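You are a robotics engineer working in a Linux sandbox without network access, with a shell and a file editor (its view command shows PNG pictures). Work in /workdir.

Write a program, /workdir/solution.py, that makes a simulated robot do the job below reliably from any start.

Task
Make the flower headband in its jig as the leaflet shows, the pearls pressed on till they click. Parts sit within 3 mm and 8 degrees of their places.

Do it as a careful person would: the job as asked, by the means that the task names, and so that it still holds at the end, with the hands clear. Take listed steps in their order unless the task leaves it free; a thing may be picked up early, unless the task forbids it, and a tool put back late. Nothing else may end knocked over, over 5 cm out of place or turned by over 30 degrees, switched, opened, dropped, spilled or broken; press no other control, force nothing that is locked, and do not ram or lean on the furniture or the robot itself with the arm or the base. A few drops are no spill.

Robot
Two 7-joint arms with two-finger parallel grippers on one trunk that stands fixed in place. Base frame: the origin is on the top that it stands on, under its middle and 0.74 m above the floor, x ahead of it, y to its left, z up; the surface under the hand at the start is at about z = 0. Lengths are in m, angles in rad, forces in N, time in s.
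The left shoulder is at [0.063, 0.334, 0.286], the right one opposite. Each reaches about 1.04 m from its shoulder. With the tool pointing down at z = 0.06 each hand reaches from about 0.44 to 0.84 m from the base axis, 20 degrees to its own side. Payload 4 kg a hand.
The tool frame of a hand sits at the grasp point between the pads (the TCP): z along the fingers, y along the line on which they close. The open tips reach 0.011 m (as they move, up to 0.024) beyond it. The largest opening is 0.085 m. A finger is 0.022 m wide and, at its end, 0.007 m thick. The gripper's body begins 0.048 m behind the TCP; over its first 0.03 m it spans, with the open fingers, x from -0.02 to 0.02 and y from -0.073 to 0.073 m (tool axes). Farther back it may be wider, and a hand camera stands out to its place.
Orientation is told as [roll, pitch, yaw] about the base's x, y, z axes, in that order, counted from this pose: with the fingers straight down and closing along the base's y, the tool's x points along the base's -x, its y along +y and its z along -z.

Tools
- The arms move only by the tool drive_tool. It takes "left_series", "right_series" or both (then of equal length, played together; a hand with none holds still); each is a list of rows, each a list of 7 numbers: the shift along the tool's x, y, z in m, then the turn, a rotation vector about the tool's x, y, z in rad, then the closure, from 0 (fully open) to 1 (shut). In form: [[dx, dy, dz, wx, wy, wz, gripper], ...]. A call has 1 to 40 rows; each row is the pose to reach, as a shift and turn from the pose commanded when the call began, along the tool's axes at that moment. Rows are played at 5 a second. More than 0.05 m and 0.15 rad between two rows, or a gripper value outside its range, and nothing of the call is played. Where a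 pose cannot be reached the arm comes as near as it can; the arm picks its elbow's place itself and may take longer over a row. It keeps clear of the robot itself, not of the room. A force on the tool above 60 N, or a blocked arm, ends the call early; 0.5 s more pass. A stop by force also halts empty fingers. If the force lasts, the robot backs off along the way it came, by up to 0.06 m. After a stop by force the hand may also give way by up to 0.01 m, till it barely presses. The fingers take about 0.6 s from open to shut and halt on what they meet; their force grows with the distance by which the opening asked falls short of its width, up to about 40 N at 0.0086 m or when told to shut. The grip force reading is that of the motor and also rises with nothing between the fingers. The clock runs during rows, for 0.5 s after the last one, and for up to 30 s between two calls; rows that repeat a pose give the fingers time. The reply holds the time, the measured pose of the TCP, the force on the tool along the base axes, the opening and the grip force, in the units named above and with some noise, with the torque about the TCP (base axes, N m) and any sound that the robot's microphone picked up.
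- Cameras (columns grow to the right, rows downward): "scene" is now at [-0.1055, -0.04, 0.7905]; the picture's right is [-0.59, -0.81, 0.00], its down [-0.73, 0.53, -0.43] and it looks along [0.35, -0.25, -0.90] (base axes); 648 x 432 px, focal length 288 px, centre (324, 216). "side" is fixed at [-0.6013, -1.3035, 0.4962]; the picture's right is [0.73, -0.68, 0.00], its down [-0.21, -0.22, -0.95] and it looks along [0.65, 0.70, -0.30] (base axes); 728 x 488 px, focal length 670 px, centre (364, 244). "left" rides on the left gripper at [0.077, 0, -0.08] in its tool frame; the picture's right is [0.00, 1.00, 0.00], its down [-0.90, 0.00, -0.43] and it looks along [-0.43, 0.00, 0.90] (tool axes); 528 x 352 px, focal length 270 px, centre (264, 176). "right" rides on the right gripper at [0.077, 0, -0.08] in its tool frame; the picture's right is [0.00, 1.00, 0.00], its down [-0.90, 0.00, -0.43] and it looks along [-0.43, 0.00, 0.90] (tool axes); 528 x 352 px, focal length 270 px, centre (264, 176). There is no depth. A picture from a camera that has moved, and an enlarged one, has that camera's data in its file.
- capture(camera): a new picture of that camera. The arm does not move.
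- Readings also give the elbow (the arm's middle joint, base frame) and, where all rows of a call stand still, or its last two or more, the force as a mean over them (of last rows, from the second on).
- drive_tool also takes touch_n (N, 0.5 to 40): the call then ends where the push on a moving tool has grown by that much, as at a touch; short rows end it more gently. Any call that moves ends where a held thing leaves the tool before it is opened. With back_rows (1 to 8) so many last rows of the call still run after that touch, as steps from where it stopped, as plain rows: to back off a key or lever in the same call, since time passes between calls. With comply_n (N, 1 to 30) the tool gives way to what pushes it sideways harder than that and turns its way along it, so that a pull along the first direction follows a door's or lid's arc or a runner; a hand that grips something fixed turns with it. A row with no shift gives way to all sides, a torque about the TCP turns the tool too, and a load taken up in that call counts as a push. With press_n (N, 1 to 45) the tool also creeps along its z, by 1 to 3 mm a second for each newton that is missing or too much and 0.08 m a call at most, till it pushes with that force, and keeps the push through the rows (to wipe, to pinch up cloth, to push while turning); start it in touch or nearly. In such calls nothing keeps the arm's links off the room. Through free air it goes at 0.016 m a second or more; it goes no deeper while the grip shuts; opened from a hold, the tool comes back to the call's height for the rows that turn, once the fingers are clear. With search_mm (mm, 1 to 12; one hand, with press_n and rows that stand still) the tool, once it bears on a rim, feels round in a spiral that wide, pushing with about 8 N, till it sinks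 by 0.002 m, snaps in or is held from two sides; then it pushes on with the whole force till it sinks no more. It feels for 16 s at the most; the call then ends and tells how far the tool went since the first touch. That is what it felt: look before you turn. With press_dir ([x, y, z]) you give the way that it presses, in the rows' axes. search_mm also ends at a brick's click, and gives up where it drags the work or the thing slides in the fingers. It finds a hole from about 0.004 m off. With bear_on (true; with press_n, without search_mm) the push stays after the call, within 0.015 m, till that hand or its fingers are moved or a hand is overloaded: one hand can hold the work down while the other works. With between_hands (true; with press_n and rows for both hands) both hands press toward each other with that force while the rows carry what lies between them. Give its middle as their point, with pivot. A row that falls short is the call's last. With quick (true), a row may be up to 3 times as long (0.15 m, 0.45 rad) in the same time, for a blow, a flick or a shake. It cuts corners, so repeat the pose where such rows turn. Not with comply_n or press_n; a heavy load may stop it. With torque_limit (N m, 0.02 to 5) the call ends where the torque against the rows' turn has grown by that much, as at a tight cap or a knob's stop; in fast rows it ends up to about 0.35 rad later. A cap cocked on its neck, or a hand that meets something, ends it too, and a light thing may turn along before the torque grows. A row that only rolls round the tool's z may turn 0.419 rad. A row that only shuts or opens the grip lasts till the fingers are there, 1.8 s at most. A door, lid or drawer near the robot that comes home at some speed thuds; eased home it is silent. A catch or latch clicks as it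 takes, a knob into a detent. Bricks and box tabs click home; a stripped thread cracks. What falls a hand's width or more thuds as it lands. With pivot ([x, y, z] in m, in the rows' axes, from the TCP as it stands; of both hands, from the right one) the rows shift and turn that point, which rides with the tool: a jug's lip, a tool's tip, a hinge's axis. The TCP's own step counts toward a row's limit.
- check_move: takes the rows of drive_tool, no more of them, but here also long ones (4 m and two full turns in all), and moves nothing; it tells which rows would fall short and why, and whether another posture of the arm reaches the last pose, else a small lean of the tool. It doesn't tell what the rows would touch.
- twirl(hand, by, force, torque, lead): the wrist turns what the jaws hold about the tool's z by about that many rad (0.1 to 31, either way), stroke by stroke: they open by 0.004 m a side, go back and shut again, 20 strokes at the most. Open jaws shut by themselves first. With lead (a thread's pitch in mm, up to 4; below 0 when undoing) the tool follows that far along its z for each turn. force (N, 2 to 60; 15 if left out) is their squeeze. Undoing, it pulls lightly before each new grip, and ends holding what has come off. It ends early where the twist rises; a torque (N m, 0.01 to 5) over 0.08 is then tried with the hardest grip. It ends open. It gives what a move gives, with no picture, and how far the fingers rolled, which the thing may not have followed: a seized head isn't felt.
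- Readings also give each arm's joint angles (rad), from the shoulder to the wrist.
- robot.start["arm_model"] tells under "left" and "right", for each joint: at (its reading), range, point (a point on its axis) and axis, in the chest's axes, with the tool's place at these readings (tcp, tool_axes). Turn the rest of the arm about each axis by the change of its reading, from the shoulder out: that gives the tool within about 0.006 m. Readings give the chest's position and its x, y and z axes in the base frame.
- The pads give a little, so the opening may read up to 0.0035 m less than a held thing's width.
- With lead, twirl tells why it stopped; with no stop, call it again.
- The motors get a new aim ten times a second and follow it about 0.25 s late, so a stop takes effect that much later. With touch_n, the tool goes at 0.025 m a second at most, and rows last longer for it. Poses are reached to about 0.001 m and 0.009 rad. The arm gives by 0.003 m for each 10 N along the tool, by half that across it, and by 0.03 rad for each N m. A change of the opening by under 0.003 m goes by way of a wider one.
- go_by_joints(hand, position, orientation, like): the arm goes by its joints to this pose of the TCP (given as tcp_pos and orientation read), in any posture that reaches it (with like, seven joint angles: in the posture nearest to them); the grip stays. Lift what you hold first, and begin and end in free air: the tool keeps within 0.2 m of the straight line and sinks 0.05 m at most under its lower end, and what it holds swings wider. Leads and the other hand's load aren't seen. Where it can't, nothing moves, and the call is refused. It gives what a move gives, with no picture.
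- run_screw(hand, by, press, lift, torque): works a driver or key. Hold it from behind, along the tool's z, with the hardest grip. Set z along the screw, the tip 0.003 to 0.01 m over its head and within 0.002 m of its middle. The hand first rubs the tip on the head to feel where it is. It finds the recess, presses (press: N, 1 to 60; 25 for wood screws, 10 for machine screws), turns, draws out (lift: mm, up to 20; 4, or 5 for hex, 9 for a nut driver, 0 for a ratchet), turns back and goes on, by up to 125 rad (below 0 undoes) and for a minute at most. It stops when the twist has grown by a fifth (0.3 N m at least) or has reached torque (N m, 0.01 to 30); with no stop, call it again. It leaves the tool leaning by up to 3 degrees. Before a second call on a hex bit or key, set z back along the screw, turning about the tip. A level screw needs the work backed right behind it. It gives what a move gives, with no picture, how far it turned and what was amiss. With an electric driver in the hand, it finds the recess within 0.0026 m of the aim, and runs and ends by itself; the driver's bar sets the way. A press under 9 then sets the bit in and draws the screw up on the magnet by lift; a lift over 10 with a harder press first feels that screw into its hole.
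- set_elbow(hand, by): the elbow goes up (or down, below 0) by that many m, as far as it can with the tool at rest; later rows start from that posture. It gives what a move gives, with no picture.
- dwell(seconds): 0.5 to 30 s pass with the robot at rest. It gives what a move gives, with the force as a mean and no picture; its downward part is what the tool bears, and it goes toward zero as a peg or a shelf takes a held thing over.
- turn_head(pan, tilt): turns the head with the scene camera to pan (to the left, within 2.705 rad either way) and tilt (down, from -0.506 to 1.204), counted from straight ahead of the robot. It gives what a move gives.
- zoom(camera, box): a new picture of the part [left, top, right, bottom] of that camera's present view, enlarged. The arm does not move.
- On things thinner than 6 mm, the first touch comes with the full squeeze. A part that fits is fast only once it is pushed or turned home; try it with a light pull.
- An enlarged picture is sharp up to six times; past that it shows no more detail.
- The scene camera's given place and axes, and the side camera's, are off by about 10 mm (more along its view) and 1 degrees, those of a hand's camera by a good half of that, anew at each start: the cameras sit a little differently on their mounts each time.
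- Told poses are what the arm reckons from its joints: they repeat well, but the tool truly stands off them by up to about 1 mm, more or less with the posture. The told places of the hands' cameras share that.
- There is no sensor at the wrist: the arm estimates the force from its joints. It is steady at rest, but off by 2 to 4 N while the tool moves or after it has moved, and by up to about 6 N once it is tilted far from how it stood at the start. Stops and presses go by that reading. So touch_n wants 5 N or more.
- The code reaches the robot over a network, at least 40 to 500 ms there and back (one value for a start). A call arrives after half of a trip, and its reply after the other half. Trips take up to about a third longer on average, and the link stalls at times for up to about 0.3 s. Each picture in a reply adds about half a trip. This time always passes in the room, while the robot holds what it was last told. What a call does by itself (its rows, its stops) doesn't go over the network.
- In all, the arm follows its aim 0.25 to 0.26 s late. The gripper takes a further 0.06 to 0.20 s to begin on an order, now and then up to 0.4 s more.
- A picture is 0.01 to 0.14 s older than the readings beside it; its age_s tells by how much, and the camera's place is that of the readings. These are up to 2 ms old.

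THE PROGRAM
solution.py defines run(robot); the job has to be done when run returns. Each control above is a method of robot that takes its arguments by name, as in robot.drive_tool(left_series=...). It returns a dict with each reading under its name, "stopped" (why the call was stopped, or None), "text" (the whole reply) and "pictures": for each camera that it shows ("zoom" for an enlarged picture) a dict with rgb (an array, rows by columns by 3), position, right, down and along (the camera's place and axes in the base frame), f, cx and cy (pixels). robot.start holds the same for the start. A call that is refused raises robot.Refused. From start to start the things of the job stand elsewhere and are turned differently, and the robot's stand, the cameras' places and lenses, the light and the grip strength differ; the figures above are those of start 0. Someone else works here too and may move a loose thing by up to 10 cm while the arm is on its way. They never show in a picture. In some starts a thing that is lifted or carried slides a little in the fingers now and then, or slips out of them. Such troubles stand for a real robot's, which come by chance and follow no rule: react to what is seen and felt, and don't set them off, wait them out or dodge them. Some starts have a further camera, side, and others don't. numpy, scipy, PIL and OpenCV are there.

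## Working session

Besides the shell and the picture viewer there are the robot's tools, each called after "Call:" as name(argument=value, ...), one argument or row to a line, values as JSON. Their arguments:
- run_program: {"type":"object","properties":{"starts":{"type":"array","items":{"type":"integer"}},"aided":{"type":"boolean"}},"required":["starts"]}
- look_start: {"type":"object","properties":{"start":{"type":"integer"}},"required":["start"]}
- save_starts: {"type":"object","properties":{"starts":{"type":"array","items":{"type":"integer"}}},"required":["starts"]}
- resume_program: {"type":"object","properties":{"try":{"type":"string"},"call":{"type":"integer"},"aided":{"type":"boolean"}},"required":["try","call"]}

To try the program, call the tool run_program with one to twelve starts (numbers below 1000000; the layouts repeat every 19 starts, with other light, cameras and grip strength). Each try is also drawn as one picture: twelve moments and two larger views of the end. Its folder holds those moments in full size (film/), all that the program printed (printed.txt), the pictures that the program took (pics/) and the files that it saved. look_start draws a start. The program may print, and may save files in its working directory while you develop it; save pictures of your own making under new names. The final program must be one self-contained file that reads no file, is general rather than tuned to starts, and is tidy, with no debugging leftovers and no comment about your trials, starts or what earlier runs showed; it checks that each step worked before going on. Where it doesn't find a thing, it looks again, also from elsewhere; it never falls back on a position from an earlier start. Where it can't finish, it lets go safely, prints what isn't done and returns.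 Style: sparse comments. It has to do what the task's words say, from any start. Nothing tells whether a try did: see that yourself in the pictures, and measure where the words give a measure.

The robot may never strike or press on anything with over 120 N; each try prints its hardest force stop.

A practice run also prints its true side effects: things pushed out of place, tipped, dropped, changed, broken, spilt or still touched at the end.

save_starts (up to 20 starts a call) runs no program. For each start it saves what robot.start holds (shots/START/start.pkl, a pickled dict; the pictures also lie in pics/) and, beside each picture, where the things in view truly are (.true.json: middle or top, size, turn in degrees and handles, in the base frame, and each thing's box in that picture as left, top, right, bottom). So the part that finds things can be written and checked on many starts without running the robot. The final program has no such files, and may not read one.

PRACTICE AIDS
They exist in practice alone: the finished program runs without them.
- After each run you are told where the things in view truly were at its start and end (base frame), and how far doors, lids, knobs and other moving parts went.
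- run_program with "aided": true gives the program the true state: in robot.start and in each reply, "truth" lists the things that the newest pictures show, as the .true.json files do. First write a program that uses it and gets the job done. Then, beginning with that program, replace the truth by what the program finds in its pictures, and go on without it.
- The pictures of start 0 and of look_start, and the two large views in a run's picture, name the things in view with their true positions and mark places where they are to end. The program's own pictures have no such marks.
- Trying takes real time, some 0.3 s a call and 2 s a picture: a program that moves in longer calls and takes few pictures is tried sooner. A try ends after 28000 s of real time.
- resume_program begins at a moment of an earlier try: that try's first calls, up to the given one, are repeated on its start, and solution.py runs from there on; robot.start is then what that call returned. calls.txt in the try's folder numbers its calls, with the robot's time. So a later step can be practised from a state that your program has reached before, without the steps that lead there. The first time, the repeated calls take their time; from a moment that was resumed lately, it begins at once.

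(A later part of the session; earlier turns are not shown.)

```bash
cd /workdir && cat src/c_fit.py src/d_arm.py
```

```text
# ---------------------------------------------------------------- measuring things exactly

Shape = namedtuple('Shape', 'feature outline')
Fit = namedtuple('Fit', 'pose share fix')


def prism(points, normals, low, high):
    def outline(eye):
        away = np.sum((points - eye) * normals, 1) > 0
        return points + UP * np.where(away, high, low)[:, None], normals, np.cross(UP, normals)
    return outline


def band_shape():
    arc = heading(np.linspace(-ARC_END + 0.03, ARC_END - 0.03, 130))
    rim = heading(np.linspace(-2.2, 2.2, 50))
    points = [(ARC_R + ARC_HALF_WIDTH) * arc, (ARC_R - ARC_HALF_WIDTH) * arc]
    normals = [arc, -arc]
    free = np.all([norm(points[0] - post_foot(post)) > PAD_R + 0.002 for post in POSTS], 0)
    points[0], normals[0] = points[0][free], arc[free]
    for post, (angle, _) in POSTS.items():
        normals.append(turned(rim, np.array(angle)))
        points.append(post_foot(post) + PAD_R * normals[-1])
    for side in (1, -1):
        points.append((ARC_R + np.linspace(-0.001, 0.001, 6))[:, None] * heading(side * ARC_END))
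        normals.append(np.tile(heading(side * (ARC_END + pi / 2)), (6, 1)))
    return Shape('band', prism(np.vstack(points), np.vstack(normals), 0.0005, BAND_H - 0.0005))


def ring_shape(kind):
    ring = RINGS[kind]
    (long, wide), half = ring.cap, heading(np.linspace(-1.35, 1.35, 17))
    yaws = like_turns(kind)
    points = turned(half * [long, wide, 0] + [ring.tip - long, 0, 0], yaws).reshape(-1, 3)
    normals = turned(half * [wide, long, 0], yaws).reshape(-1, 3)
    normals /= norm(normals)[:, None]

    def outline(eye):
        # The outline runs where the sight line grazes the rounded edge.
        sight = points - eye
        angle = np.arctan2(np.sum(sight * normals, 1), abs(sight[:, 2]))[:, None]
        return points + 0.45 * RING_H * (normals * (np.cos(angle) - 1) + UP * np.sin(angle)), normals, np.cross(UP, normals)
    return Shape(kind, outline)


def ball_outline(eye):
    sight = eye / norm(eye)
    u = np.cross(sight, np.eye(3)[np.argmin(abs(sight))])
    u /= norm(u)
    circle = heading(np.linspace(0, 2 * pi, 72, endpoint=False))[:, :2] @ [u, np.cross(sight, u)]
    return PEARL_R * (circle + sight * PEARL_R / norm(eye)), circle, np.cross(sight, circle)


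def pearl_outline(eye):
    on_ball, normals, tangents = ball_outline(eye)
    outward = heading(np.arctan2(on_ball[:, 1], on_ball[:, 0]))
    rims = outward[:, None] * PEARL_PROFILE[:, :1] + UP * PEARL_PROFILE[:, 1:]
    farthest = np.argmax(np.sum(rims * on_ball[:, None], -1), 1)
    return rims[np.arange(len(rims)), farthest], normals, tangents


def arc_shape():
    arc = heading(np.linspace(-ARC_END + 0.06, ARC_END - 0.06, 110))
    normals = np.vstack([arc, -arc])
    return Shape('light', prism(ARC_R * np.vstack([arc, arc]) + ARC_HALF_WIDTH * normals, normals, 0, 0))


def plate_outline(eye):
    edge, out = plate_edges(24)
    away = np.sum((edge - eye) * out, 1) > 0
    return edge[away], -out[away], np.cross(UP, out[away])


SHAPES = {'arc': arc_shape(), 'plate': Shape('light', plate_outline), 'band': band_shape(),
          'pearl': Shape('white', pearl_outline), 'ball': Shape('any', ball_outline),
          **{kind: ring_shape(kind) for kind in RINGS}}
CAMERA_DOUBT = np.array([0.005, 0.005, 0.008, 0.012, 0.012, 0.012])


def find_edges(view, shape, pose, reach, covered):
    """Seeks the shape's outline within reach of where the pose puts it."""
    local, normals, tangents = shape.outline(apply(inv(pose), view.eye))
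    points = apply(pose, local)
    shown = view.shows(points) & ~hidden_by(points, view.eye, covered)
    local, points, normals, tangents = local[shown], points[shown], normals[shown], tangents[shown]
    pixels = view.project(points)
    along = view.project(apply(pose, local + 1e-4 * tangents)) - pixels
    across = np.c_[along[:, 1], -along[:, 0]] / norm(along)[:, None]
    gain = np.sum(across * (view.project(apply(pose, local + 1e-4 * normals)) - pixels), 1)
    across *= np.sign(gain)[:, None]
    metres = norm(points - view.eye) / view.f
    steps = np.linspace(-1, 1, 61)
    span = np.maximum(reach / metres, 3.0)[:, None]
    probes = pixels[:, None] + (span * steps)[..., None] * across[:, None]
    gap = np.maximum(span / 20, 1.5)[..., None] * across[:, None]
    drop = view.contrast(shape.feature, probes - gap, probes + gap)
    best = np.argmax(drop * (1 - 0.4 * steps ** 2), 1)
    peak = drop[np.arange(len(best)), best]
    weight = np.maximum(drop - 0.6 * peak[:, None], 0) * (abs(steps - steps[best][:, None]) * span < np.maximum(span / 10, 2))
    offset = span[:, 0] * (weight @ steps) / (weight.sum(1) + 1e-9)
    found = pixels + offset[:, None] * across
    good = (peak > 0.08) & (best > 0) & (best < len(steps) - 1) & view.inside(found, 2)
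    return local[good], found[good], across[good] * metres[good, None], len(local)


def hidden_by(points, eye, discs):
    hidden = np.zeros(len(points), bool)
    for centre, radius in discs:
        cross = eye + (points - eye) * ((centre[2] - eye[2]) / (points[:, 2] - eye[2]))[:, None]
        hidden |= norm(cross - centre) < radius
    return hidden


def refine(kind, views, pose, spread, reach=0.003, least=0.0007, fix=None, covered=(), shaded=False):
    """Fits a part's pose to its outline in the views; with fix, the camera's mounting too.

    spread is the doubt about the given pose, in its own axes: three shifts and three turns.
    """
    shape = SHAPES[kind]
    doubt = np.maximum(np.r_[spread, CAMERA_DOUBT if fix is not None else []], 1e-7)
    x = np.r_[np.zeros(6), fix if fix is not None else []] / doubt

    def moved(x):
        return nudged(pose, (x * doubt)[:6])

    def misses(x, edges):
        part, out = moved(x), []
        for view, (local, found, across, _) in zip(views, edges):
            camera = view.pose if fix is None else nudged(view.told, (x * doubt)[6:])
            out.append(np.sum((view.project(apply(part, local), camera) - found) * across, 1))
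        return np.concatenate(out)

    for window in [*np.maximum(reach * np.array([1, 0.6, 0.3]), 2 * least), 1.6 * least, least]:
        # A part's own colour tells its outline from others; any change of colour places it more exactly.
        if (window < 2 * least and shape.feature != 'light') or (shaded and shape.feature == 'white'):
            shape = shape._replace(feature='any')
        edges = [find_edges(view, shape, moved(x), window, covered) for view in views]
        trust = np.concatenate([np.full(len(e[0]), min(1, 30 / max(len(e[0]), 1))) for e in edges]) / 1e-4 ** 2
        for scale in (window / 2, window / 3, window / 4, window / 4):
            miss = misses(x, edges)
            slopes = np.stack([misses(x + 1e-3 * e, edges) - miss for e in np.eye(len(x))], 1) / 1e-3
            weighted = slopes.T * trust / (1 + (miss / scale) ** 2) ** 2
            x = x - np.linalg.solve(weighted @ slopes + np.eye(len(x)), weighted @ miss + x)
        if fix is not None:
            for view in views:
                view.pose = nudged(view.told, (x * doubt)[6:])
    share = np.sum(abs(misses(x, edges)) < 0.0004) / max(sum(e[3] for e in edges), 20)
    return Fit(moved(x), share, (x * doubt)[6:])


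def measure(kind, view, pose, reach, covered=(), depth=0.004, needed=0.68, free=False):
    """The part's pose near the given one. Unless free, its height and tilt stand if the picture agrees with them."""
    turnable = 0.1 * (kind != 'pearl')
    yaws = np.array([0, 1, -1]) * like_turns(kind)[1] / 3 if kind in RINGS else [0]
    for shaded, tiltable, yaw in itertools.product((False, True), (0, turnable), yaws):
        fit = refine(kind, [view], pose @ frame(yaw=yaw), [depth] * 3 + [tiltable, tiltable, turnable], reach,
                     covered=covered, shaded=shaded)
        if fit.share > (0.5 if kind == 'band' else needed):
            break
    else:
        return None
    close = dict(reach=0, covered=covered, shaded=True)
    gap = inv(pose) @ refine(kind, [view], fit.pose, [depth] * 3 + [turnable] * 3, **close).pose
    if tilt_of(gap) > min(0.002 / radius_of(kind), deg(4.5)):
        return pose @ gap
    gap = frame(gap[:3, 3], yaw=yaw_of(gap))
    if free:
        return pose @ gap
    agrees = abs(gap[2, 3]) < (0.002 if kind == 'pearl' else 0.0015)
    gap[2, 3] *= not agrees
    return refine(kind, [view], pose @ gap, [0.002, 0.002, 0.002 * (not agrees), 0, 0, turnable], **close).pose


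def ring_posture(kind, views, centre, covered):
    """The best fit of a ring that may lean any way."""
    leans = [np.zeros(3)] + [deg(tilt) * heading(deg(a)) for tilt in (25, 50) for a in range(tilt, 360 + tilt, 60)]
    trials = [frame(centre, turn(lean) @ turn(UP * like_turns(kind)[1] * third / 3)) for lean in leans for third in range(3)]
    return max((refine(kind, views, trial, [0.01] * 3 + [0.25] * 3, 0.004, covered=covered) for trial in trials),
               key=lambda fit: fit.share)


def pearl_posture(views, centres):
    """How a pearl is turned, from the way its outlines depart from circles."""
    tilts, yaws = (a.ravel() for a in np.meshgrid(deg(np.arange(0, 181, 5.0)), deg(np.arange(0, 360, 5.0))))
    axes = np.sin(tilts)[:, None] * heading(yaws) + np.cos(tilts)[:, None] * UP
    cost = 0
    for view, centre in zip(views, centres):
        local, found, across, _ = find_edges(view, SHAPES['ball'], frame(centre), 0.0018, ())
        radii = norm(local) + np.sum((found - view.project(centre + local)) * across, 1)
        normals = local / norm(local)[:, None]
        rise = (normals @ axes.T)[..., None]
        miss = radii[:, None] - np.max(np.sqrt(np.maximum(1 - rise ** 2, 0)) * PEARL_PROFILE[:, 0] + rise * PEARL_PROFILE[:, 1], -1)
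        shifts = np.c_[normals, np.ones(len(normals))]
        miss -= shifts @ np.linalg.pinv(shifts, 1e-3) @ miss
        cost = cost + np.log1p((miss / 0.00015) ** 2).sum(0)
    best = np.argmin(cost)
    return turn(UP * yaws[best]) @ turn([0, tilts[best], 0])


# ---------------------------------------------------------------- the arms

DOWN = np.diag([-1.0, 1.0, -1.0, 1.0])
MOUNT = frame([0.077, 0, -0.0804], turn([0, deg(-25.5), 0]) @ turn(UP * pi / 2))
WRIST = np.array([0, 0, -0.3095, 1])
NEAREST, FARTHEST, MOST_TWIST = 0.257, 0.722, 2.85
FULL_OPENING, FINGER_HALF = 0.085, 0.011


def pointing(position, yaw, lean=0.0):
    """The tool's pose with the fingers down, leaning about the line on which they close."""
    return frame(position, turn(UP * yaw) @ turn([0, lean, 0])) @ DOWN


def line(start, end, stride=0.04):
    step = step_to(start, end)
    count = int(max(norm(step[:3]) / stride, norm(step[3:]) / 0.13)) + 1
    return [nudged(start, step * (i + 1) / count) for i in range(count)]


def zoom_box(picture, camera, centre, radius):
    local = apply(inv(camera), centre)
    size = np.array(picture['rgb'].shape[1::-1])
    half = size / size[1] * np.clip(picture['f'] * radius / local[2], size[1] / 12, size[1] / 2)
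    middle = np.clip(picture['f'] * local[:2] / local[2] + [picture['cx'], picture['cy']], half, size - half)
    return np.r_[middle - half, middle + half].tolist()


class Arm:
    def __init__(self, robot, side):
        self.robot, self.side = robot, side
        self.outward = 1 if side == 'left' else -1
        start = robot.start
        points = start['arm_model'][side]['point']
        self.shoulder = np.add(start['chest position'], [points[0][0], points[0][1], points[1][2]])
        self.picture = start['pictures'][side]
        self.grey, self.fix = grey_of(self.picture['rgb']), np.zeros(6)
        self.offset, self.looks = np.zeros(3), 0
        self.read(start)
        self.mount = inv(self.pose) @ View(self.picture, self.grey).told
        if norm(step_to(MOUNT, self.mount)) < 0.006:
            self.mount = MOUNT
        self.aim = self.pose
        self.opening = FULL_OPENING
        self.jig = self.grip = self.held = None
        self.heard = ''

    def read(self, reply):
        side = self.side
        rotation = Rotation.from_euler('xyz', reply[side + '_orientation']).as_matrix()
        self.pose = frame(self.offset + reply[side + '_tcp_pos'], rotation) @ DOWN
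        self.width, self.force = reply[side + '_width'], np.array(reply[side + '_ft_force'])
        self.joints, self.elbow = reply[side + '_joint angles'], np.array(reply[side + '_elbow'])

    def bearing(self, poses):
        out = (poses @ WRIST)[..., :3] - self.shoulder
        return np.arctan2(out[..., 1], out[..., 0])

    def twist(self, poses):
        """About the last joint's angle: 0 with the camera facing the arm's own foot."""
        return wrap(yaw_of(poses @ DOWN) - self.bearing(poses) - pi)

    def present_twist(self):
        joint = -self.outward * self.joints[6]
        return joint + wrap(self.twist(self.aim) - joint)

    def rows(self, poses, short=True):
        closure = float(np.clip(1 - self.opening / FULL_OPENING, 0, 1))
        rows = [np.zeros(6)]
        for step in (step_to(self.aim, pose) for pose in poses):
            if norm(step[3:] - rows[-1][3:]) > pi:
                step[3:] *= 1 - 2 * pi / norm(step[3:])
            gap = step - rows[-1]
            count = int(short * max(norm(gap[:3]) / 0.049, norm(gap[3:]) / 0.147)) + 1
            rows += list(np.linspace(rows[-1], step, count + 1)[1:])
        return {self.side + '_series': [[*row.tolist(), closure] for row in rows[1:]]}

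    def can_follow(self, poses):
        picks = np.unique(np.linspace(0, len(poses) - 1, 40).round().astype(int))
        try:
            reply = self.robot.check_move(**self.rows([poses[i] for i in picks], short=False))
        except self.robot.Refused:
            return False
        return 'every row is in reach' in reply['text']

    def drive(self, poses, **options):
        """Plays the poses and tells whether the tool got to the last one."""
        for part in np.array_split(np.array(poses), (len(poses) + 19) // 20):
            way = (part[-1] - self.aim)[:3, 3]
            reply = self.robot.drive_tool(**self.rows(part), **options)
            self.read(reply)
            self.heard += str(reply.get('heard', ''))
            miss = step_to(part[-1], self.pose)
            arrived = not reply['stopped'] and 'press_n' not in options and norm(miss[:3]) < 0.008 and norm(miss[3:]) < 0.04
            if arrived:
                # Rows count from the commanded pose, which isn't told: each free move corrects the guess at it.
                self.aim = nudged(part[-1], 0.6 * miss * (not options and norm(way) > 0.003))
            elif 'touch_n' in options and 'on the line' in str(reply['stopped']):
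                self.aim = shifted(part[-1], way * ((self.pose - part[-1])[:3, 3] @ way) / (way @ way))
            else:
                self.aim = self.pose
            if self.held is not None and not self.is_holding():
                raise Trouble('it slipped out of the fingers')
            if not arrived:
                return False
        return True

    def go(self, pose, stride=0.04, **options):
        return self.drive(line(self.aim, pose, stride) + [pose], **options)

    def rise(self, by, stride=0.015, **options):
        return self.go(shifted(self.aim, UP * by), stride, **options)

    def set_opening(self, opening):
        self.opening = min(opening, FULL_OPENING)
        self.drive([self.aim] * 3)

    def is_holding(self):
        return abs(self.width - self.grip.width) < 0.0035

    def take(self, grip):
        """Closes on a part that lies as the grip expects."""
        self.grip = grip
        self.set_opening(grip.width - 0.009)
        if not self.is_holding():
            self.set_opening(grip.gape)
            raise Trouble('the fingers did not get it')
        self.held = inv(grip.hold)

    def let_go(self):
        self.held = None
        self.set_opening(self.grip.width + 0.008)

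    def look(self, centre=None, radius=None):
        if centre is None:
            picture = self.robot.capture(camera=self.side)['pictures'][self.side]
        else:
            box = zoom_box(self.picture, nudged(self.pose @ self.mount, self.fix), centre, radius)
            picture = self.robot.zoom(camera=self.side, box=box)['pictures']['zoom']
        view = View(picture, self.grey, self.fix)
        view.hand = (view.told @ inv(self.mount), self.width)
        # The tool's readings stand a little off the camera's; everything is reckoned by the camera's.
        self.looks += 1
        self.offset = self.offset + (view.hand[0] - self.pose)[:3, 3] / self.looks
        self.pose = view.hand[0]
        return view
```

```bash
cd /workdir && cat src/e_plan.py
```

```text
# ---------------------------------------------------------------- planning

Grip = namedtuple('Grip', 'hold width gape dip cost')
LEANS = deg([0, 6, -6, 12, -12, 18, -18, 24, -24])
HOVER, CARRY_Z, PARK_Z = 0.06, 0.068, 0.40
LEAST_CLEARANCE = 0.008
FLATS = deg(36)
BODY = [(0.08, 0, -0.092, 0.022), (0, 0, -0.11, 0.05), (0, 0, -0.19, 0.05), (0, 0, -0.29, 0.065)]


def hand_spheres(opening, band=None):
    """The hand, and the band if it holds it in this pose, as spheres in the tool's frame."""
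    spheres = list(BODY)
    for side in (1, -1):
        spheres += [(0, side * (opening / 2 + 0.005), 0.008, 0.015), (0, side * (0.034 + opening / 5), -0.045, 0.024)]
    if band is not None:
        spheres += [(*apply(band, p), 0.003) for p in ARC_R * heading(np.linspace(-ARC_END, ARC_END, 13))]
        spheres += [(*apply(band, post_foot(post)), PAD_R) for post in POSTS]
    return np.array(spheres)


def grips_for(kind, room_below):
    """Ways to hold a part, each with the tool's pose in the part's frame and the fingertips' dip below its foot."""
    if kind == 'band':
        centre, deepest = BAND_H / 2, -0.0015
        spots = [((ARC_R - 0.0005) * heading(a), a + pi / 2 + flip, 0.005, 0.019, 0.25 if abs(a) < 0.5 else 0)
                 for a in deg([-92, -81, -70, -22, 22, 70, 81, 92]) for flip in (0, pi)]
    elif kind == 'pearl':
        centre, deepest = 0.0, -0.001
        spots = [(np.zeros(3), a, 2 * PEARL_R, 2 * PEARL_R + 0.012, 0) for a in like_turns(kind)]
    else:
        centre, deepest = 0.0, min(0.0055, room_below - 0.0012)
        across = RINGS[kind].across
        spots = [(np.zeros(3), a, across, across + 0.012, 0) for a in np.arange(0, 2 * pi - 0.1, FLATS)]
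    grips = []
    for (point, yaw, width, gape, cost), lean in itertools.product(spots, LEANS):
        slant = abs(np.sin(lean))
        # A thin grip moves toward the fingertips' lower corner when the tool leans.
        aside = 0.005 * np.sign(lean) if kind != 'band' and deepest < 0 else 0.0
        corner = (FINGER_HALF - abs(aside)) * slant
        dip = min(deepest, 0.002 + corner)
        depth = (centre + foot_of(kind) + dip - corner) / np.cos(lean)
        hold = pointing(point + UP * centre, yaw, lean) @ frame([aside, 0, depth - tip_reach(width)])
        grips.append(Grip(hold, width, gape, dip, cost + (8 * slant if deepest < 0.002 else 0) * slant))
    return grips


def finger_room(poses, gape, tip_z, discs):
    """The least distance from the fingertips to the discs (centre of the top, radius) that reach their height."""
    near = np.array([[*centre, radius] for centre, radius in discs if centre[2] > tip_z - 0.0005]).reshape(-1, 4)
    out = near[:, :3] - (poses @ [0, 0, tip_reach(gape), 1])[:, None, :3]
    along, across = (abs(np.sum(out * heading(yaw_of(poses @ DOWN) + a)[:, None], -1)) for a in (0, pi / 2))
    gap = np.hypot(np.maximum(along - FINGER_HALF, 0), np.maximum(abs(across - gape / 2 - 0.005) - 0.005, 0))
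    return np.min(gap - near[:, 3], 1, initial=1.0)


class Room:
    """What the hands must keep clear of: the head's mast, the arms' feet, the leaflet and the wall."""

    def __init__(self, arms):
        self.columns = [(0, 0, 0.055, 0.07), (0, 0, 0.035, 1.0)] + [(*arm.shoulder[:2], 0.06, 0.36) for arm in arms]
        self.jig = self.leaflet = None
        self.pan = 0.0
        self.failed = []

    def clearance(self, poses, spheres):
        points = np.einsum('nij,sj->nsi', poses[:, :3, :3], spheres[:, :3]) + poses[:, None, :3, 3]
        plates = [(*(d * heading(self.pan))[:2], 0.04, 0.13) for d in (0.035, -0.055)]
        gaps = [np.maximum(norm(points[..., :2] - (x, y)) - radius, points[..., 2] - top)
                for x, y, radius, top in self.columns + plates]
        if self.jig is not None:
            gaps.append(WALL_BEHIND_JIG - apply(inv(self.jig), points)[..., 0])
            x, y, z = np.moveaxis(apply(inv(self.leaflet), points), -1, 0)
            before = (z * LEAFLET_LEAN - x * LEAFLET_H) / np.hypot(LEAFLET_LEAN, LEAFLET_H)
            gaps.append(np.max([before, abs(y) - LEAFLET_W / 2, z - LEAFLET_H], 0) - 0.005)
            # Only the fingers may come near the table and the flowers.
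            flowers = np.min([norm((points - apply(self.jig, post_foot(post)))[..., :2]) for post in POSTS], 0)
            above = np.minimum(z - 0.025, np.maximum(flowers - 0.02, z - 0.055))
            gaps.append(np.where(np.arange(len(spheres)) < len(BODY), above, 1))
        return np.min(np.min(gaps, 0) - spheres[:, 3], 1)

    def strain(self, arm, poses, spheres):
        """How awkward each pose is for the arm; infinite where it won't do."""
        span = norm((poses @ WRIST)[:, :3] - arm.shoulder)
        twist, clear = abs(arm.twist(poses)), self.clearance(poses, spheres)
        cost = (ramp(span, 0.285, NEAREST) + ramp(span, 0.66, FARTHEST) + ramp(twist, 1.8, MOST_TWIST)
                + 3 * ramp(clear, 0.035, LEAST_CLEARANCE) + 4 * tilt_of(poses @ DOWN))
        fine = (span > NEAREST) & (span < FARTHEST) & (twist < MOST_TWIST) & (clear > LEAST_CLEARANCE)
        return np.where(fine & (abs(arm.bearing(poses)) < 2.6), cost, np.inf)

    def routes(self, arm, start, end, spheres, twist=None):
        """Clear ways between two poses in free air, swinging round the arm's foot; the best first."""
        ends = np.array([start, end])
        twists, bearings = arm.twist(ends), arm.bearing(ends)
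        twists[0] = twists[0] if twist is None else twist
        radii, heights = norm((ends @ WRIST)[:, :2] - arm.shoulder[:2]), ends[:, 2, 3]
        leans = [rotvec_of(frame(yaw=-yaw_of(T @ DOWN)) @ T @ DOWN) for T in ends]
        t = np.linspace(0, 1, 200)
        bearing = np.interp(t, [0, 1], bearings)
        yaw = bearing + np.interp(t, [0, 1], twists) + pi
        rotations = (Rotation.from_rotvec(yaw[:, None] * UP)
                     * Rotation.from_rotvec(leans[0] + t[:, None] * (leans[1] - leans[0])))
        poses = np.tile(np.eye(4), (len(t), 1, 1))
        poses[:, :3, :3] = rotations.as_matrix() @ DOWN[:3, :3]
        to_wrist = poses[:, :3, :3] @ WRIST[:3]
        share = np.clip(0.1 / (abs(bearings[1] - bearings[0]) * radii.mean() + 1e-6), 0.25, 0.5)
        middle = np.sin(pi / 2 * ramp(np.minimum(t, 1 - t), 0, share))
        climb = ramp(t, 0, 2 * share) if heights[1] > heights[0] else ramp(t, 1 - 2 * share, 1)
        least = min(0.015, self.clearance(ends, spheres).min() - 0.003)
        found = []
        for arch, bulge in itertools.product((0, 0.06, 0.15, 0.28), (0, -0.04, 0.04, -0.1, 0.1, -0.2, -0.35)):
            z = heights[0] + (heights[1] - heights[0]) * climb + arch * middle
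            above = z + to_wrist[:, 2] - arm.shoulder[2]
            inner, outer = (np.sqrt(np.maximum(span ** 2 - above ** 2, 0.2 ** 2)) for span in (NEAREST, FARTHEST))
            radius = np.interp(t, [0, 1], radii) + bulge * middle
            radius += (np.clip(radius, inner, outer) - radius) * ramp(np.minimum(t, 1 - t), 0, 0.1)
            poses[:, :3, 3] = arm.shoulder + radius[:, None] * heading(bearing) - to_wrist
            poses[:, 2, 3] = z
            clear = self.clearance(poses[::3], spheres).min()
            if clear > least:
                strides = np.maximum(norm(np.diff(poses[:, :3, 3], axis=0)) / 0.04,
                                     (rotations[:-1].inv() * rotations[1:]).magnitude() / 0.115)
                way = np.r_[0, np.cumsum(strides)]
                picks = np.searchsorted(way, np.linspace(0, way[-1], int(way[-1]) + 2)[1:] - 1e-9)
                length = norm(np.diff(poses[:, :3, 3], axis=0)).sum()
                found.append((length + 2 * arch + 10 * max(0.035 - clear, 0), list(poses[picks[:-1]]) + [end]))
        return [poses for _, poses in sorted(found, key=lambda item: item[0])]

    def viewpoints(self, arm, target, distance, sight=(0, -0.3), twist=None):
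        """Poses from which the arm's camera sees the target in the given direction of its picture; the best first."""
        ray = np.array([*sight, 1.0])
        offset = apply(arm.mount, distance * ray / norm(ray))
        poses = np.array([pointing(np.zeros(3), yaw, lean) for yaw in deg(np.arange(0, 360, 15)) for lean in LEANS])
        poses[:, :3, 3] = target - poses[:, :3, :3] @ offset
        wanted = arm.present_twist() if twist is None else twist
        cost = self.strain(arm, poses, hand_spheres(arm.opening)) + (0.3 if twist is None else 2) * abs(arm.twist(poses) - wanted)
        return [(cost[i], poses[i]) for i in np.argsort(cost) if np.isfinite(cost[i])]

    def choices(self, arms, kind, pose, grips, goals, discs, busy):
        """Arm, grip and goal for moving a part; the least awkward first."""
        found = []
        goals = np.array(goals)
        for arm, grip in itertools.product(arms, grips):
            pick, puts = (pose @ grip.hold)[None], goals @ grip.hold
            spheres = hand_spheres(grip.gape)
            cost = max(self.strain(arm, np.vstack([pick, [shifted(pick[0], UP * HOVER)]]), spheres))
            if np.isinf(cost):
                continue
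            cost = cost + np.maximum(self.strain(arm, puts, spheres),
                                     self.strain(arm, np.array([shifted(T, UP * HOVER) for T in puts]), spheres))
            cost += 6 * ramp(finger_room(pick, grip.gape, pose[2, 3] - foot_of(kind) - grip.dip, discs), 0.003, -0.001)
            cost += 6 * ramp(finger_room(puts, grip.width + 0.008, goals[0, 2, 3] - foot_of(kind) + 0.001, discs), 0.003, -0.001)
            cost += 3 * sum(norm((pick[0] - T)[:3, 3]) < 0.015 and abs(pick[0, :3, 1] @ T[:3, 1]) > 0.9 for T in self.failed)
            cost += grip.cost + 0.15 * abs(arm.twist(puts) - arm.twist(pick))
            cost += 0.1 * abs(arm.twist(pick) - arm.present_twist()) if arm is busy else 1.2
            found += [(c, arm, grip, goal) for c, goal in zip(cost, goals) if np.isfinite(c)]
        return [item[1:] for item in sorted(found, key=lambda item: item[0])]
```

```bash
cd /workdir && sed -n 1,330p src/f_job.py
```

```text
# ---------------------------------------------------------------- the job

Placed = namedtuple('Placed', 'kind post place')
SIGHTS = [(0.27, (0, -0.2)), (0.21, (0.4, -0.28)), (0.28, (-0.4, -0.05)),
          (0.19, (0, -0.22)), (0.27, (0.35, 0)), (0.21, (-0.4, -0.28))]
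SPARE_SPOT = np.array([-0.008, 0, 0])
TIP_OVER = deg(55)


def resting(kind, pose):
    """The pose set level on the table, a board or a pedestal, if it is that near one."""
    for height in np.array([0, BOARD_TOP, PEDESTAL]) + foot_of(kind):
        if abs(pose[2, 3] - height) < 0.002 and tilt_of(pose) < 0.03:
            return frame([*pose[:2, 3], height], yaw=yaw_of(pose))
    return pose


def carrying(kind, pose):
    return frame([*pose[:2, 3], CARRY_Z + foot_of(kind) - 0.02 * (kind == 'band')], pose[:3, :3])


def sits_right(kind, off, slack):
    """Whether a part with this pose in the frame of its place is well within what the job allows."""
    if kind == 'band':
        marks = np.array([post_foot(post) for post in POSTS] + [np.zeros(3)])
        errors = apply(off, marks) - marks
        return norm(errors[:, :2]).max() < 0.0017 * slack and abs(errors[:, 2]).max() < 0.003 * slack
    return abs(off[2, 3]) < 0.0025 * slack and (kind == 'pearl' or (tilt_of(off) < deg(6) and abs(yaw_of(off)) < deg(4) * slack))


class Job:
    def __init__(self, robot):
        self.robot = robot
        self.arms = [Arm(robot, side) for side in ('left', 'right')]
        self.room = Room(self.arms)
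        self.room.pan = robot.start['head pan, tilt'][0]
        self.busy = None
        self.scene = robot.start['pictures']['scene']
        self.scene_grey, self.scene_fix = grey_of(self.scene['rgb']), np.zeros(6)
        self.todo, self.made = [('band', 'jig')] + STEPS, []
        self.leads, self.dismissed = {kind: [] for kind, _ in self.todo}, []
        self.board_yaw = None

    def make(self):
        self.survey()
        while self.todo:
            self.do_step(*self.todo[0])
            self.todo.pop(0)
        self.check_all()

    def survey(self):
        self.find_jig()
        for arm in self.arms:
            self.park(arm)
        whole, tiles = self.scene_view(), list(self.scene_tiles())
        seen = self.find_jig(whole)
        for arm in sorted(self.arms, key=lambda arm: -norm(arm.shoulder - seen[:3, 3])):
            self.calibrate(arm)
        if not self.able_arms():
            raise Trouble('neither hand got a good look at the jig')
        self.scene_fix = step_to(whole.told, self.room.jig @ inv(seen) @ whole.told)
        for view, centre in tiles:
            view.pose = nudged(view.told, self.scene_fix)
            self.note(view, centre, 0.25)

    def able_arms(self):
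        return [arm for arm in self.arms if arm.jig is not None]

    # ---- getting about

    def travel(self, arm, pose, band=None):
        if self.busy not in (None, arm):
            self.park(self.busy)
        self.busy = arm
        spheres = hand_spheres(max(arm.opening, arm.width), band)
        for route in self.room.routes(arm, arm.aim, pose, spheres, arm.present_twist())[:5]:
            if arm.can_follow(route):
                if not arm.drive(route + [pose]):
                    raise Trouble(f'the {arm.side} hand was stopped on its way')
                return True
        return False

    def park(self, arm):
        self.busy = None
        twist = np.clip(arm.present_twist(), -1.2, 1.2)
        for bearing in arm.outward * deg([110, 80, 50, 20, -10, -25, -40]):
            pose = pointing([*(arm.shoulder + 0.29 * heading(bearing))[:2], PARK_Z], bearing + twist + pi)
            if self.room.clearance(pose[None], hand_spheres(FULL_OPENING))[0] > 0.03 and self.travel(arm, pose):
                break
        self.busy = None

    def go_see(self, arm, target, distance, **wishes):
        arm.opening = FULL_OPENING
        return any(self.travel(arm, pose) for _, pose in self.room.viewpoints(arm, target, distance, **wishes)[:8])

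    # ---- the jig and the cameras

    def scene_view(self, centre=None):
        if centre is not None:
            self.room.pan = float(np.arctan2(centre[1], centre[0]))
            self.robot.turn_head(pan=self.room.pan, tilt=float(min(np.arctan2(0.79, norm(centre[:2]) + 0.1), 1.2)))
        self.scene = self.robot.capture(camera='scene')['pictures']['scene']
        return View(self.scene, self.scene_grey, self.scene_fix)

    def scene_tiles(self):
        for y in (-0.3, 0, 0.3):
            centre = apply(self.room.jig, [-0.02, y, 0])
            view = View(self.scene, self.scene_grey, self.scene_fix)
            if not view.inside(view.project(centre), 70):
                view = self.scene_view(centre)
            picture = self.robot.zoom(camera='scene', box=zoom_box(self.scene, view.pose, centre, 0.24))['pictures']['zoom']
            yield View(picture, self.scene_grey, self.scene_fix), centre

    def jig_views(self, first):
        yield first or View(self.scene, self.scene_grey)
        for arm in self.arms:
            bearing = arm.bearing(arm.aim)
            self.travel(arm, pointing([*(arm.shoulder + 0.29 * heading(bearing))[:2], PARK_Z], bearing + pi))
            self.busy = None
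        for y in (0, -0.4, 0.4):
            yield self.scene_view(np.array([0.3, y, 0]))
        for arm in self.arms:
            yield arm.look()

    def find_jig(self, first=None):
        for view in self.jig_views(first):
            for _, jig in spot_jig(view, (0.3, 0), 0.8):
                score, leaflet = spot_leaflet(view, jig)
                if score > 0.5:
                    self.room.jig, self.room.leaflet = jig, leaflet
                    return jig
        raise Trouble('the jig and its leaflet were not found')

    def calibrate(self, arm):
        """Finds where the arm's camera really sits, from views of the jig's white line all round."""
        jig, views = self.room.jig, []
        if norm((jig[:3, 3] - arm.shoulder)[:2]) > 0.8:
            return
        for twist, (distance, sight) in zip(np.copysign(1, arm.present_twist()) * np.linspace(2.1, -2.1, 6), SIGHTS):
            if not self.go_see(arm, jig[:3, 3], distance, sight=sight, twist=twist):
                continue
            if not views:
                view = arm.look()
                found = [pose for _, pose in spot_jig(view, jig[:3, 3], 0.16) if abs(yaw_of(inv(jig) @ pose)) < 0.3]
                if not found:
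                    continue
                jig = found[0]
            views.append(arm.look(jig[:3, 3], 0.11))
            fit = refine('arc', views, jig, [0.02, 0.02, 0, 0, 0, 0], 0.012, fix=arm.fix)
            jig, arm.fix = fit.pose, fit.fix
        if len(views) < 3:
            return
        yaw = yaw_of(refine('plate', views, jig, [0.002, 0.002, 0, 0, 0, 0.1], 0.008, least=0.003).pose)
        fit = refine('arc', views, frame(jig[:3, 3], yaw=yaw), [0.02, 0.02, 0, 0, 0, 0], 0.002, fix=arm.fix)
        if fit.share > 0.5:
            arm.jig, arm.fix = fit.pose, fit.fix
            self.room.leaflet = fit.pose @ inv(self.room.jig) @ self.room.leaflet
            self.room.jig = fit.pose

    # ---- finding the parts

    def spot(self, kind, view, centre, half):
        leaflet = self.room.leaflet
        if kind == 'band':
            found = spot_band(view, centre, half, 0.004, leaflet)
        elif kind == 'pearl':
            found = spot_pearls(view, centre, half, PEDESTAL, leaflet)
        else:
            found = spot_rings(view, kind, centre, half, PEDESTAL - 0.003, leaflet)
        known = [point for other, point in self.dismissed if other == kind]
        known += [(self.room.jig @ part.place)[:3, 3] for part in self.made if part.kind == kind]
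        return [(score, pose) for score, pose in found
                if np.all(abs(apply(inv(self.room.jig), pose[:3, 3])[:2] - (-0.04, 0)) < (0.3, 0.56))
                and all(norm(view.at_height(pose[:3, 3], point[2]) - point) > 0.012 for point in known)]

    def note(self, view, centre, half):
        """Keeps what the view shows of the parts still wanted; a hand's view counts for more than the head's."""
        for kind in {kind for kind, _ in self.todo}:
            for score, pose in self.spot(kind, view, centre, half):
                self.add_lead(kind, score + (view.hand is not None), pose)

    def drop_leads(self, kind, pose):
        near = [lead for lead in self.leads[kind] if norm((lead[1] - pose)[:2, 3]) < 0.02]
        self.leads[kind] = [lead for lead in self.leads[kind] if all(lead is not other for other in near)]
        return near

    def add_lead(self, kind, score, pose):
        best = max([(score, pose)] + self.drop_leads(kind, pose), key=lambda lead: lead[0])
        self.leads[kind] = sorted(self.leads[kind] + [best], key=lambda lead: -lead[0])

    def wider_looks(self):
        if self.busy is not None:
            self.park(self.busy)
        self.scene_view()
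        for view, centre in self.scene_tiles():
            self.note(view, centre, 0.25)
        yield
        self.dismissed = []
        for y, x in itertools.product((0, -0.2, 0.2, -0.4, 0.4), (-0.12, 0.08)):
            centre = apply(self.room.jig, [x, y, 0])
            for arm in sorted(self.able_arms(), key=lambda arm: abs(norm((centre - arm.shoulder)[:2]) - 0.42)):
                if self.go_see(arm, centre, 0.3, sight=(0, -0.15)):
                    self.note(arm.look(), centre, 0.22)
                    break
            yield

    def locate(self, kind, post):
        """Follows the leads, and looks ever more widely, till a hand's camera has measured such a part."""
        for _ in itertools.chain([None], self.wider_looks()):
            for _ in range(6):
                pose = self.inspect(kind, post, self.leads[kind].pop(0)[1]) if self.leads[kind] else None
                if pose is not None:
                    return pose
        raise Trouble(f'no {kind} part was found')

    def inspect(self, kind, post, rough):
        options = self.room.choices(self.able_arms(), kind, rough, grips_for(kind, 0), self.goals(kind, post), [], self.busy)
        for arm in dict.fromkeys([arm for arm, _, _ in options[:1]] + self.able_arms()):
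            if self.go_see(arm, rough[:3, 3], 0.3 if kind == 'band' else 0.21, sight=(0, -0.25)):
                break
        else:
            return None
        whole = arm.look()
        self.note(whole, rough[:3, 3], 0.16)
        near = [pose for _, pose in self.spot(kind, whole, rough[:3, 3], 0.2 if kind == 'band' else 0.14)]
        for guess in sorted(near, key=lambda pose: norm((pose - rough)[:2, 3]))[:3]:
            self.drop_leads(kind, guess)
            view = arm.look(guess[:3, 3], radius_of(kind) + 0.012)
            pose = self.measure(kind, view, guess, 0.005 if kind == 'band' else 0.003, depth=0.015)
            if kind == 'pearl' and (pose is None or not self.on_pedestal(kind, pose)):
                pose = self.study_pearl(arm, view, guess)
            elif kind in RINGS and (pose is None or tilt_of(pose) > deg(6)):
                pose = self.study_ring(kind, arm, view, guess)
            if pose is not None:
                return self.squared(kind, resting(kind, pose))
            self.dismissed.append((kind, guess[:3, 3]))
        return None

    def side_views(self, arm, point, radius):
        return [arm.look(point, radius) for sight in ((0.4, -0.25), (-0.4, -0.25)) if self.go_see(arm, point, 0.18, sight=sight)]

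    def study_ring(self, kind, arm, view, guess):
        """Measures a ring that may lean on something, from two more sides."""
        centres = [view.at_height(guess[:3, 3], z) for z in (0.015, 0.042)]
        fit = max((ring_posture(kind, [view], centre, self.covers(kind, centre)) for centre in centres), key=lambda fit: fit.share)
        if fit.share < 0.55:
            return None
        centre = fit.pose[:3, 3]
        fit = ring_posture(kind, [view] + self.side_views(arm, centre, radius_of(kind) + 0.015), centre, self.covers(kind, centre))
        return fit.pose if fit.share > 0.55 else None

    def study_pearl(self, arm, view, guess):
        """Measures a pearl that may lie any way up, from two more sides."""
        spread = [0.015] * 3 + [0] * 3

        def as_ball(view, reach):
            return refine('ball', [view], refine('pearl', [view], guess, spread, reach, least=0.002).pose, spread, 0, least=0.0015)

        first = as_ball(view, 0.003)
        if first.share < 0.4:
            return None
        guess = first.pose
        views = [view] + self.side_views(arm, guess[:3, 3], 0.025)
        if len(views) < 2:
            return None
        centres = [guess[:3, 3]] + [as_ball(view, 0.007).pose[:3, 3] for view in views[1:]]
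        pose = frame(np.mean(centres, 0), pearl_posture(views, centres))
        fits = [refine('pearl', [view], pose, spread, 0.004, shaded=True) for view in views]
        pose = refine('pearl', views, pose, spread, 0.004, shaded=True).pose
        # A bead of another size seems nearer or farther in each view than the views agree on.
        if np.mean([fit.share for fit in fits]) < 0.7 or np.mean([norm((fit.pose - pose)[:3, 3]) for fit in fits]) > 0.007:
            return None
        return frame(pose[:3, 3]) if tilt_of(pose) < deg(30) else pose

    def covers(self, kind, point):
        return [(centre, radius + 0.001) for centre, radius in self.flowers() if centre[2] > point[2] + foot_of(kind) + 0.003]

    def measure(self, kind, view, pose, reach, also_covered=(), **options):
        return measure(kind, view, pose, reach, self.covers(kind, pose[:3, 3]) + list(also_covered), **options)

    # ---- what goes where

    def on_pedestal(self, kind, pose):
        return abs(pose[2, 3] - foot_of(kind) - PEDESTAL) < 0.003 and norm((pose - self.room.jig)[:2, 3]) > 0.12

    def squared(self, kind, pose):
        """Rings are held in line with the way they lay on their board: turns the frame to that petal."""
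        if kind not in RINGS:
            return pose
        if self.board_yaw is None:
            self.board_yaw = yaw_of(pose)
        turns = like_turns(kind)
        return pose @ frame(yaw=turns[np.argmin(abs(wrap(yaw_of(pose) + turns - self.board_yaw, FLATS)))])

    def goals(self, kind, post):
        if kind == 'band':
            return [self.room.jig]
        layer = sum(part.post == post for part in self.made)
        seat = post_foot(post) + UP * (BAND_H + RING_H * layer + foot_of(kind))
        return [self.room.jig @ frame(seat, yaw=PETAL_YAW + a) for a in like_turns(kind)]

    def flowers(self):
        return [(apply(self.room.jig, place[:3, 3]) + UP * foot_of(kind), radius_of(kind)) for kind, _, place in self.made[1:]]

    def obstacles(self, kind):
        """What the fingers must miss, as discs: the middle of the top and the radius."""
        fixed = [((x, y, PIN_H), PIN_R) for x, y in PINS]
        if kind != 'band':
            fixed += [(post_foot(post) + UP * BAND_H, PAD_R) for post in POSTS]
            fixed += [(p + UP * BAND_H, 0.003) for p in ARC_R * heading(np.linspace(-ARC_END, ARC_END, 50))]
        return self.flowers() + [(apply(self.room.jig, centre), radius) for centre, radius in fixed]

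    def plan(self, kind, pose, goals, grips=None):
        grips = grips or grips_for(kind, PEDESTAL - BOARD_TOP if self.on_pedestal(kind, pose) else 0)
        tried = []
        for arm, grip, goal in self.room.choices(self.able_arms(), kind, pose, grips, goals, self.obstacles(kind), self.busy):
            pick, put = pose @ grip.hold, goal @ grip.hold
            if sum(other is arm for other, _, _ in tried) >= 15 or any(
                    other is arm and norm(step_to(a, pick)) + norm(step_to(b, put)) < 0.3 for other, a, b in tried):
                continue
            tried.append((arm, pick, put))
            if self.busy not in (None, arm):
                self.park(self.busy)
            there = self.room.routes(arm, arm.aim, shifted(pick, UP * HOVER), hand_spheres(grip.gape), arm.present_twist())
            high, over = carrying(kind, pose) @ grip.hold, carrying(kind, goal) @ grip.hold
            back = self.room.routes(arm, high, over, hand_spheres(grip.width, inv(grip.hold) if kind == 'band' else None))
            if there and back and arm.can_follow(there[0] + [pick, pick, high] + back[0] + [put, put]):
                return arm, grip, inv(self.room.jig) @ goal
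```

```bash
cd /workdir && sed -n 330,600p src/f_job.py
```

```text
                return arm, grip, inv(self.room.jig) @ goal
        raise Trouble('no hand can take it to its place')

    # ---- one step

    def do_step(self, kind, post):
        self.room.failed = []
        for _ in range(10):
            pose = self.locate(kind, post)
            try:
                if kind == 'pearl' and tilt_of(pose) > deg(30):
                    self.stand_up(pose)
                    continue
                arm, grip, place = self.plan(kind, pose, self.goals(kind, post))
                self.pick(kind, arm, grip, pose)
                pose = arm.jig @ place
                if kind == 'band':
                    self.seat_band(arm)
                else:
                    self.thread(kind, post, arm, pose)
                if kind != 'pearl':
                    self.straighten(Placed(kind, post, place))
                self.made.append(Placed(kind, post, place))
                return
            except (Trouble, self.robot.Refused) as trouble:
                print(f'{kind} ({post}): {trouble}; looking again')
                self.recover(kind, pose)
        raise Trouble(f'the {kind} part would not go on')

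    def recover(self, kind, pose):
        """Frees the hand, notes where to look for the part, and looks over what is already made."""
        left = self.free_hand(kind)
        pose = pose if left is None else left
        self.dismissed = []
        self.add_lead(kind, 9, frame([*pose[:2, 3], min(pose[2, 3], PEDESTAL)], yaw=yaw_of(pose)))
        if self.busy is not None and norm((pose - self.room.jig)[:2, 3]) < 0.15:
            with suppress(Trouble):
                self.check_all()

    def free_hand(self, kind):
        """Sets down what the hand holds and draws back; tells where it had the part last."""
        arm, left = self.busy, None
        if arm is not None and arm.held is not None:
            with suppress(Trouble):
                if arm.is_holding():
                    self.set_down(kind, arm)
            left = arm.pose @ arm.held
            arm.let_go()
        if arm is not None and arm.aim[2, 3] < 0.1:
            arm.rise(HOVER)
        return left

    def set_down(self, kind, arm):
        """Lowers what the hand holds till it rests; over the jig, in the free middle of the band."""
        part = arm.pose @ arm.held
        if kind != 'band' and norm((part - arm.jig)[:2, 3]) < 0.15:
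            arm.go(carrying(kind, part) @ inv(arm.held), 0.01)
            part = frame(apply(arm.jig, SPARE_SPOT), part[:3, :3])
            arm.go(carrying(kind, part) @ inv(arm.held), 0.02)
        arm.rise(foot_of(kind) - (arm.pose @ arm.held)[2, 3], 0.003, touch_n=6)

    def grasp(self, kind, arm, grip, pose):
        arm.opening = grip.gape
        if not self.travel(arm, shifted(pose @ grip.hold, UP * HOVER)):
            raise Trouble('no way to it')
        pose = self.measure(kind, arm.look(pose[:3, 3], radius_of(kind) + 0.008), pose, 0.003)
        if pose is None:
            raise Trouble('it no longer lies where it did')
        pick = pose @ grip.hold
        self.room.failed.append(pick)
        if not (arm.go(shifted(pick, UP * 0.03), 0.02) and arm.go(shifted(pick, UP * 0.018), 0.01)
                and arm.go(pick, 0.004, touch_n=8)):
            raise Trouble('the fingers met something')
        off = step_to(arm.pose, pick)
        arm.take(grip._replace(hold=grip.hold @ frame([-off[0], 0, -off[2]])))
        self.room.failed.pop()

    def pick(self, kind, arm, grip, pose):
        self.grasp(kind, arm, grip, pose)
        arm.rise(0.008, 0.004)
        arm.go(carrying(kind, arm.aim @ arm.held) @ inv(arm.held), 0.015)

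    def look_in_hand(self, kind, arm, view=None):
        """Measures how the part has slid or turned in the fingers."""
        expected = arm.pose @ arm.held
        view = view or arm.look(expected[:3, 3], radius_of(kind) + 0.012)
        pose = self.measure(kind, view, expected, 0.006, free=kind != 'band')
        if pose is None:
            return
        if kind != 'band':
            # In the hand's shade a part looks a little smaller, and so farther, than it is.
            sight = (pose[:3, 3] - view.eye) / norm(pose[:3, 3] - view.eye)
            pose = shifted(pose, -sight * np.clip(sight @ (pose - expected)[:3, 3], 0.0004, 0.0016))
        arm.held = inv(arm.pose) @ pose

    def seat_band(self, arm):
        if not self.travel(arm, carrying('band', arm.jig) @ inv(arm.held), band=arm.held):
            raise Trouble('no way to the jig')
        self.look_in_hand('band', arm)
        seat = arm.jig @ inv(arm.held)
        for height in (0.028, 0.018):
            arm.go(shifted(seat, UP * height), 0.01)
        arm.go(shifted(seat, UP * 0.0005), 0.002, touch_n=7)
        arm.let_go()
        arm.rise(HOVER)

    def post_shift(self, arm, post, view, hand_disc):
        """How far the post stands off its place, judged by the ring or the pad round it."""
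        kind, _, place = [part for part in self.made if part.post in (post, 'jig')][-1]
        pose = self.measure(kind, view, arm.jig @ place, 0.004, [hand_disc], depth=0.002)
        if pose is None:
            raise Trouble('its post is not to be seen')
        foot = apply(inv(place), post_foot(post) + UP * place[2, 3])
        return (apply(pose, foot) - apply(arm.jig @ place, foot)) * (1, 1, 0)

    def thread(self, kind, post, arm, goal):
        over = carrying(kind, goal) @ inv(arm.held)
        if not (self.travel(arm, shifted(over, 0.022 * heading(yaw_of(over @ DOWN)))) or self.travel(arm, over)):
            raise Trouble('no way to its post')
        lookout, foot = arm.aim, goal[2, 3] - foot_of(kind)
        tip = JIG_TOP + POSTS[post][1] - foot
        arm.heard = ''
        for feel in (False, True, True):
            view = arm.look((goal + arm.pose @ arm.held)[:3, 3] / 2, 0.042)
            self.look_in_hand(kind, arm, view)
            shift = self.post_shift(arm, post, view, ((arm.pose @ arm.held)[:3, 3], radius_of(kind) + 0.002))
            seat = shifted(goal, shift) @ inv(arm.held)
            fingertips = apply(seat, [(side * FINGER_HALF, 0, tip_reach(arm.width)) for side in (1, -1)])
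            low = max(foot - fingertips[:, 2].min() + 0.001, 0.001)
            if low > tip - 0.0035:
                raise Trouble('it has slid too far up the fingers')
            for height in (0.013, 0.008, 0.003):
                arm.go(shifted(seat, UP * (tip + height)), 0.015)
            arm.go(shifted(seat, UP * low), 0.0015, touch_n=10)
            threaded = seat[2, 3] + min(low + 0.002, tip - 0.0025)
            if feel and arm.pose[2, 3] > threaded:
                arm.drive([arm.aim] * 2, press_n=8, search_mm=4)
            if arm.pose[2, 3] < threaded:
                break
            arm.go(shifted(seat, UP * (tip + 0.013)), 0.005)
            arm.go(lookout, 0.015)
        else:
            raise Trouble('it would not go onto its post')
        # The band has play in the jig: the part on the post draws it back to its place.
        arm.go(shifted(arm.aim, UP * max(seat[2, 3] + low - arm.aim[2, 3], 0) - shift), 0.001)
        if kind == 'pearl':
            self.click(arm, goal)
        arm.let_go()
        arm.rise(HOVER)

    def click(self, arm, goal):
        """Presses the pearl home, taking a fresh grip if the fingers were in the way."""
        for _ in range(3):
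            if 'snap' not in arm.heard:
                arm.rise((goal - arm.aim @ arm.held)[2, 3] - 0.005, 0.0015, touch_n=14)
            if 'snap' in arm.heard:
                arm.rise((goal - arm.aim @ arm.held)[2, 3])
                return
            arm.let_go()
            arm.go(shifted(goal, UP * 0.001) @ arm.grip.hold, 0.002)
            arm.take(arm.grip)
        arm.let_go()
        raise Trouble('it did not click')

    def stand_up(self, pose):
        """Lays a fallen pearl in the middle of the band, tipping it toward upright on the way."""
        lying = frame(pose[:3, 3], yaw=np.arctan2(-pose[1, 2], -pose[0, 2]))
        spots = [self.room.jig @ frame(SPARE_SPOT + UP * PEARL_R, yaw=a) for a in like_turns('pearl')]
        # The pearl sits in the corner of the fingertips that goes down as the tool leans.
        hold = pointing(np.zeros(3), 0) @ frame([FINGER_HALF - 0.0045, 0, 0.0045 - tip_reach(2 * PEARL_R)])
        corner = Grip(hold, 2 * PEARL_R, 2 * PEARL_R + 0.012, -0.003, 0)
        choice = None
        if all(norm((T - pose)[:2, 3]) > 0.02 for T in self.room.failed):
            with suppress(Trouble):
                choice = self.plan('pearl', lying, [spot @ frame(rotation=turn([0, TIP_OVER, 0])) for spot in spots], [corner])
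        arm, grip, place = choice or self.plan('pearl', lying, spots)
        self.pick('pearl', arm, grip._replace(hold=inv(pose) @ lying @ grip.hold), pose)
        goal = arm.jig @ place
        if not self.travel(arm, carrying('pearl', goal) @ grip.hold):
            raise Trouble('no way to the jig')
        arm.go(shifted(goal, UP * 0.012) @ grip.hold, 0.015)
        arm.go(shifted(goal, UP * -0.001) @ grip.hold, 0.002, touch_n=6)
        arm.let_go()
        arm.rise(HOVER)
        self.add_lead('pearl', 9, frame(goal[:3, 3]))

    # ---- checking

    def observe(self, part):
        """Measures a part in its place."""
        kind, _, place = part
        arm, goal = self.busy, self.busy.jig @ place
        view = arm.look(apply(goal, [0.01 * (kind == 'band'), 0, 0]), radius_of(kind) + 0.008)
        pose = self.measure(kind, view, goal, 0.004, needed=0.5 if kind == 'pearl' else 0.68)
        if pose is None or norm((pose - goal)[:3, 3]) > 0.008:
            raise Trouble(f'the {kind} part is not in its place')
        return min((pose @ frame(yaw=a) for a in like_turns(kind)), key=lambda T: abs(yaw_of(inv(goal) @ T)))

    def observe_band(self):
        arm, rings = self.busy, self.made[1:4]
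        self.go_see(arm, apply(arm.jig, [0.02, 0, 0]), 0.21, sight=(0, -0.25))
        pose = self.observe(Placed('band', 'jig', frame()))
        if len(rings) < 2 or tilt_of(pose) > deg(2.5):
            return pose
        # The flowers hide the pads, and tell the band's turn better than what is left of its outline.
        wanted = np.array([part.place[:3, 3] for part in rings]) * (1, 1, 0)
        seen = apply(inv(arm.jig), [self.observe(part)[:3, 3] for part in rings]) * (1, 1, 0)
        spokes = wanted - wanted.mean(0)
        yaw = np.arctan2(np.cross(spokes, seen)[:, 2].sum(), np.sum(spokes * seen))
        return arm.jig @ frame(seen.mean(0) - turn(UP * yaw) @ wanted.mean(0), yaw=yaw)

    def straighten(self, part):
        """Slides or turns a part true in its place if need be; tells whether it had to."""
        kind, _, place = part
        for attempt in range(5):
            pose = self.observe_band() if kind == 'band' else self.observe(part)
            looker = self.busy
            if sits_right(kind, inv(looker.jig @ place) @ pose, 1 + 0.12 * attempt):
                return attempt > 0
            arm, grip, _ = self.plan(kind, pose, [self.room.jig @ place])
            self.grasp(kind, arm, grip, pose)
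            if kind == 'band':
                arm.held = inv(arm.pose) @ arm.jig @ inv(looker.jig) @ pose
            else:
                self.look_in_hand(kind, arm)
            arm.go(shifted(arm.jig @ place, UP * 0.0003) @ inv(arm.held), 0.001, touch_n=12)
            arm.let_go()
            arm.rise(HOVER)
        raise Trouble(f'the {kind} part would not sit true')

    def check_all(self):
        try:
            for _ in range(3):
                if not any(self.straighten(part) for part in self.made):
                    return
        finally:
            if self.busy is not None and self.busy.held is not None:
                self.busy.let_go()
                self.busy.rise(HOVER)


def run(robot):
    job = Job(robot)
    try:
        job.make()
    except (Trouble, robot.Refused) as trouble:
        left = ', '.join(f'{kind} ({post})' for kind, post in job.todo) or 'the last check'
        print(f'Stopped: {trouble}. Not done: {left}')
    with suppress(Trouble, robot.Refused):
        if job.busy is not None:
            job.park(job.busy)
```

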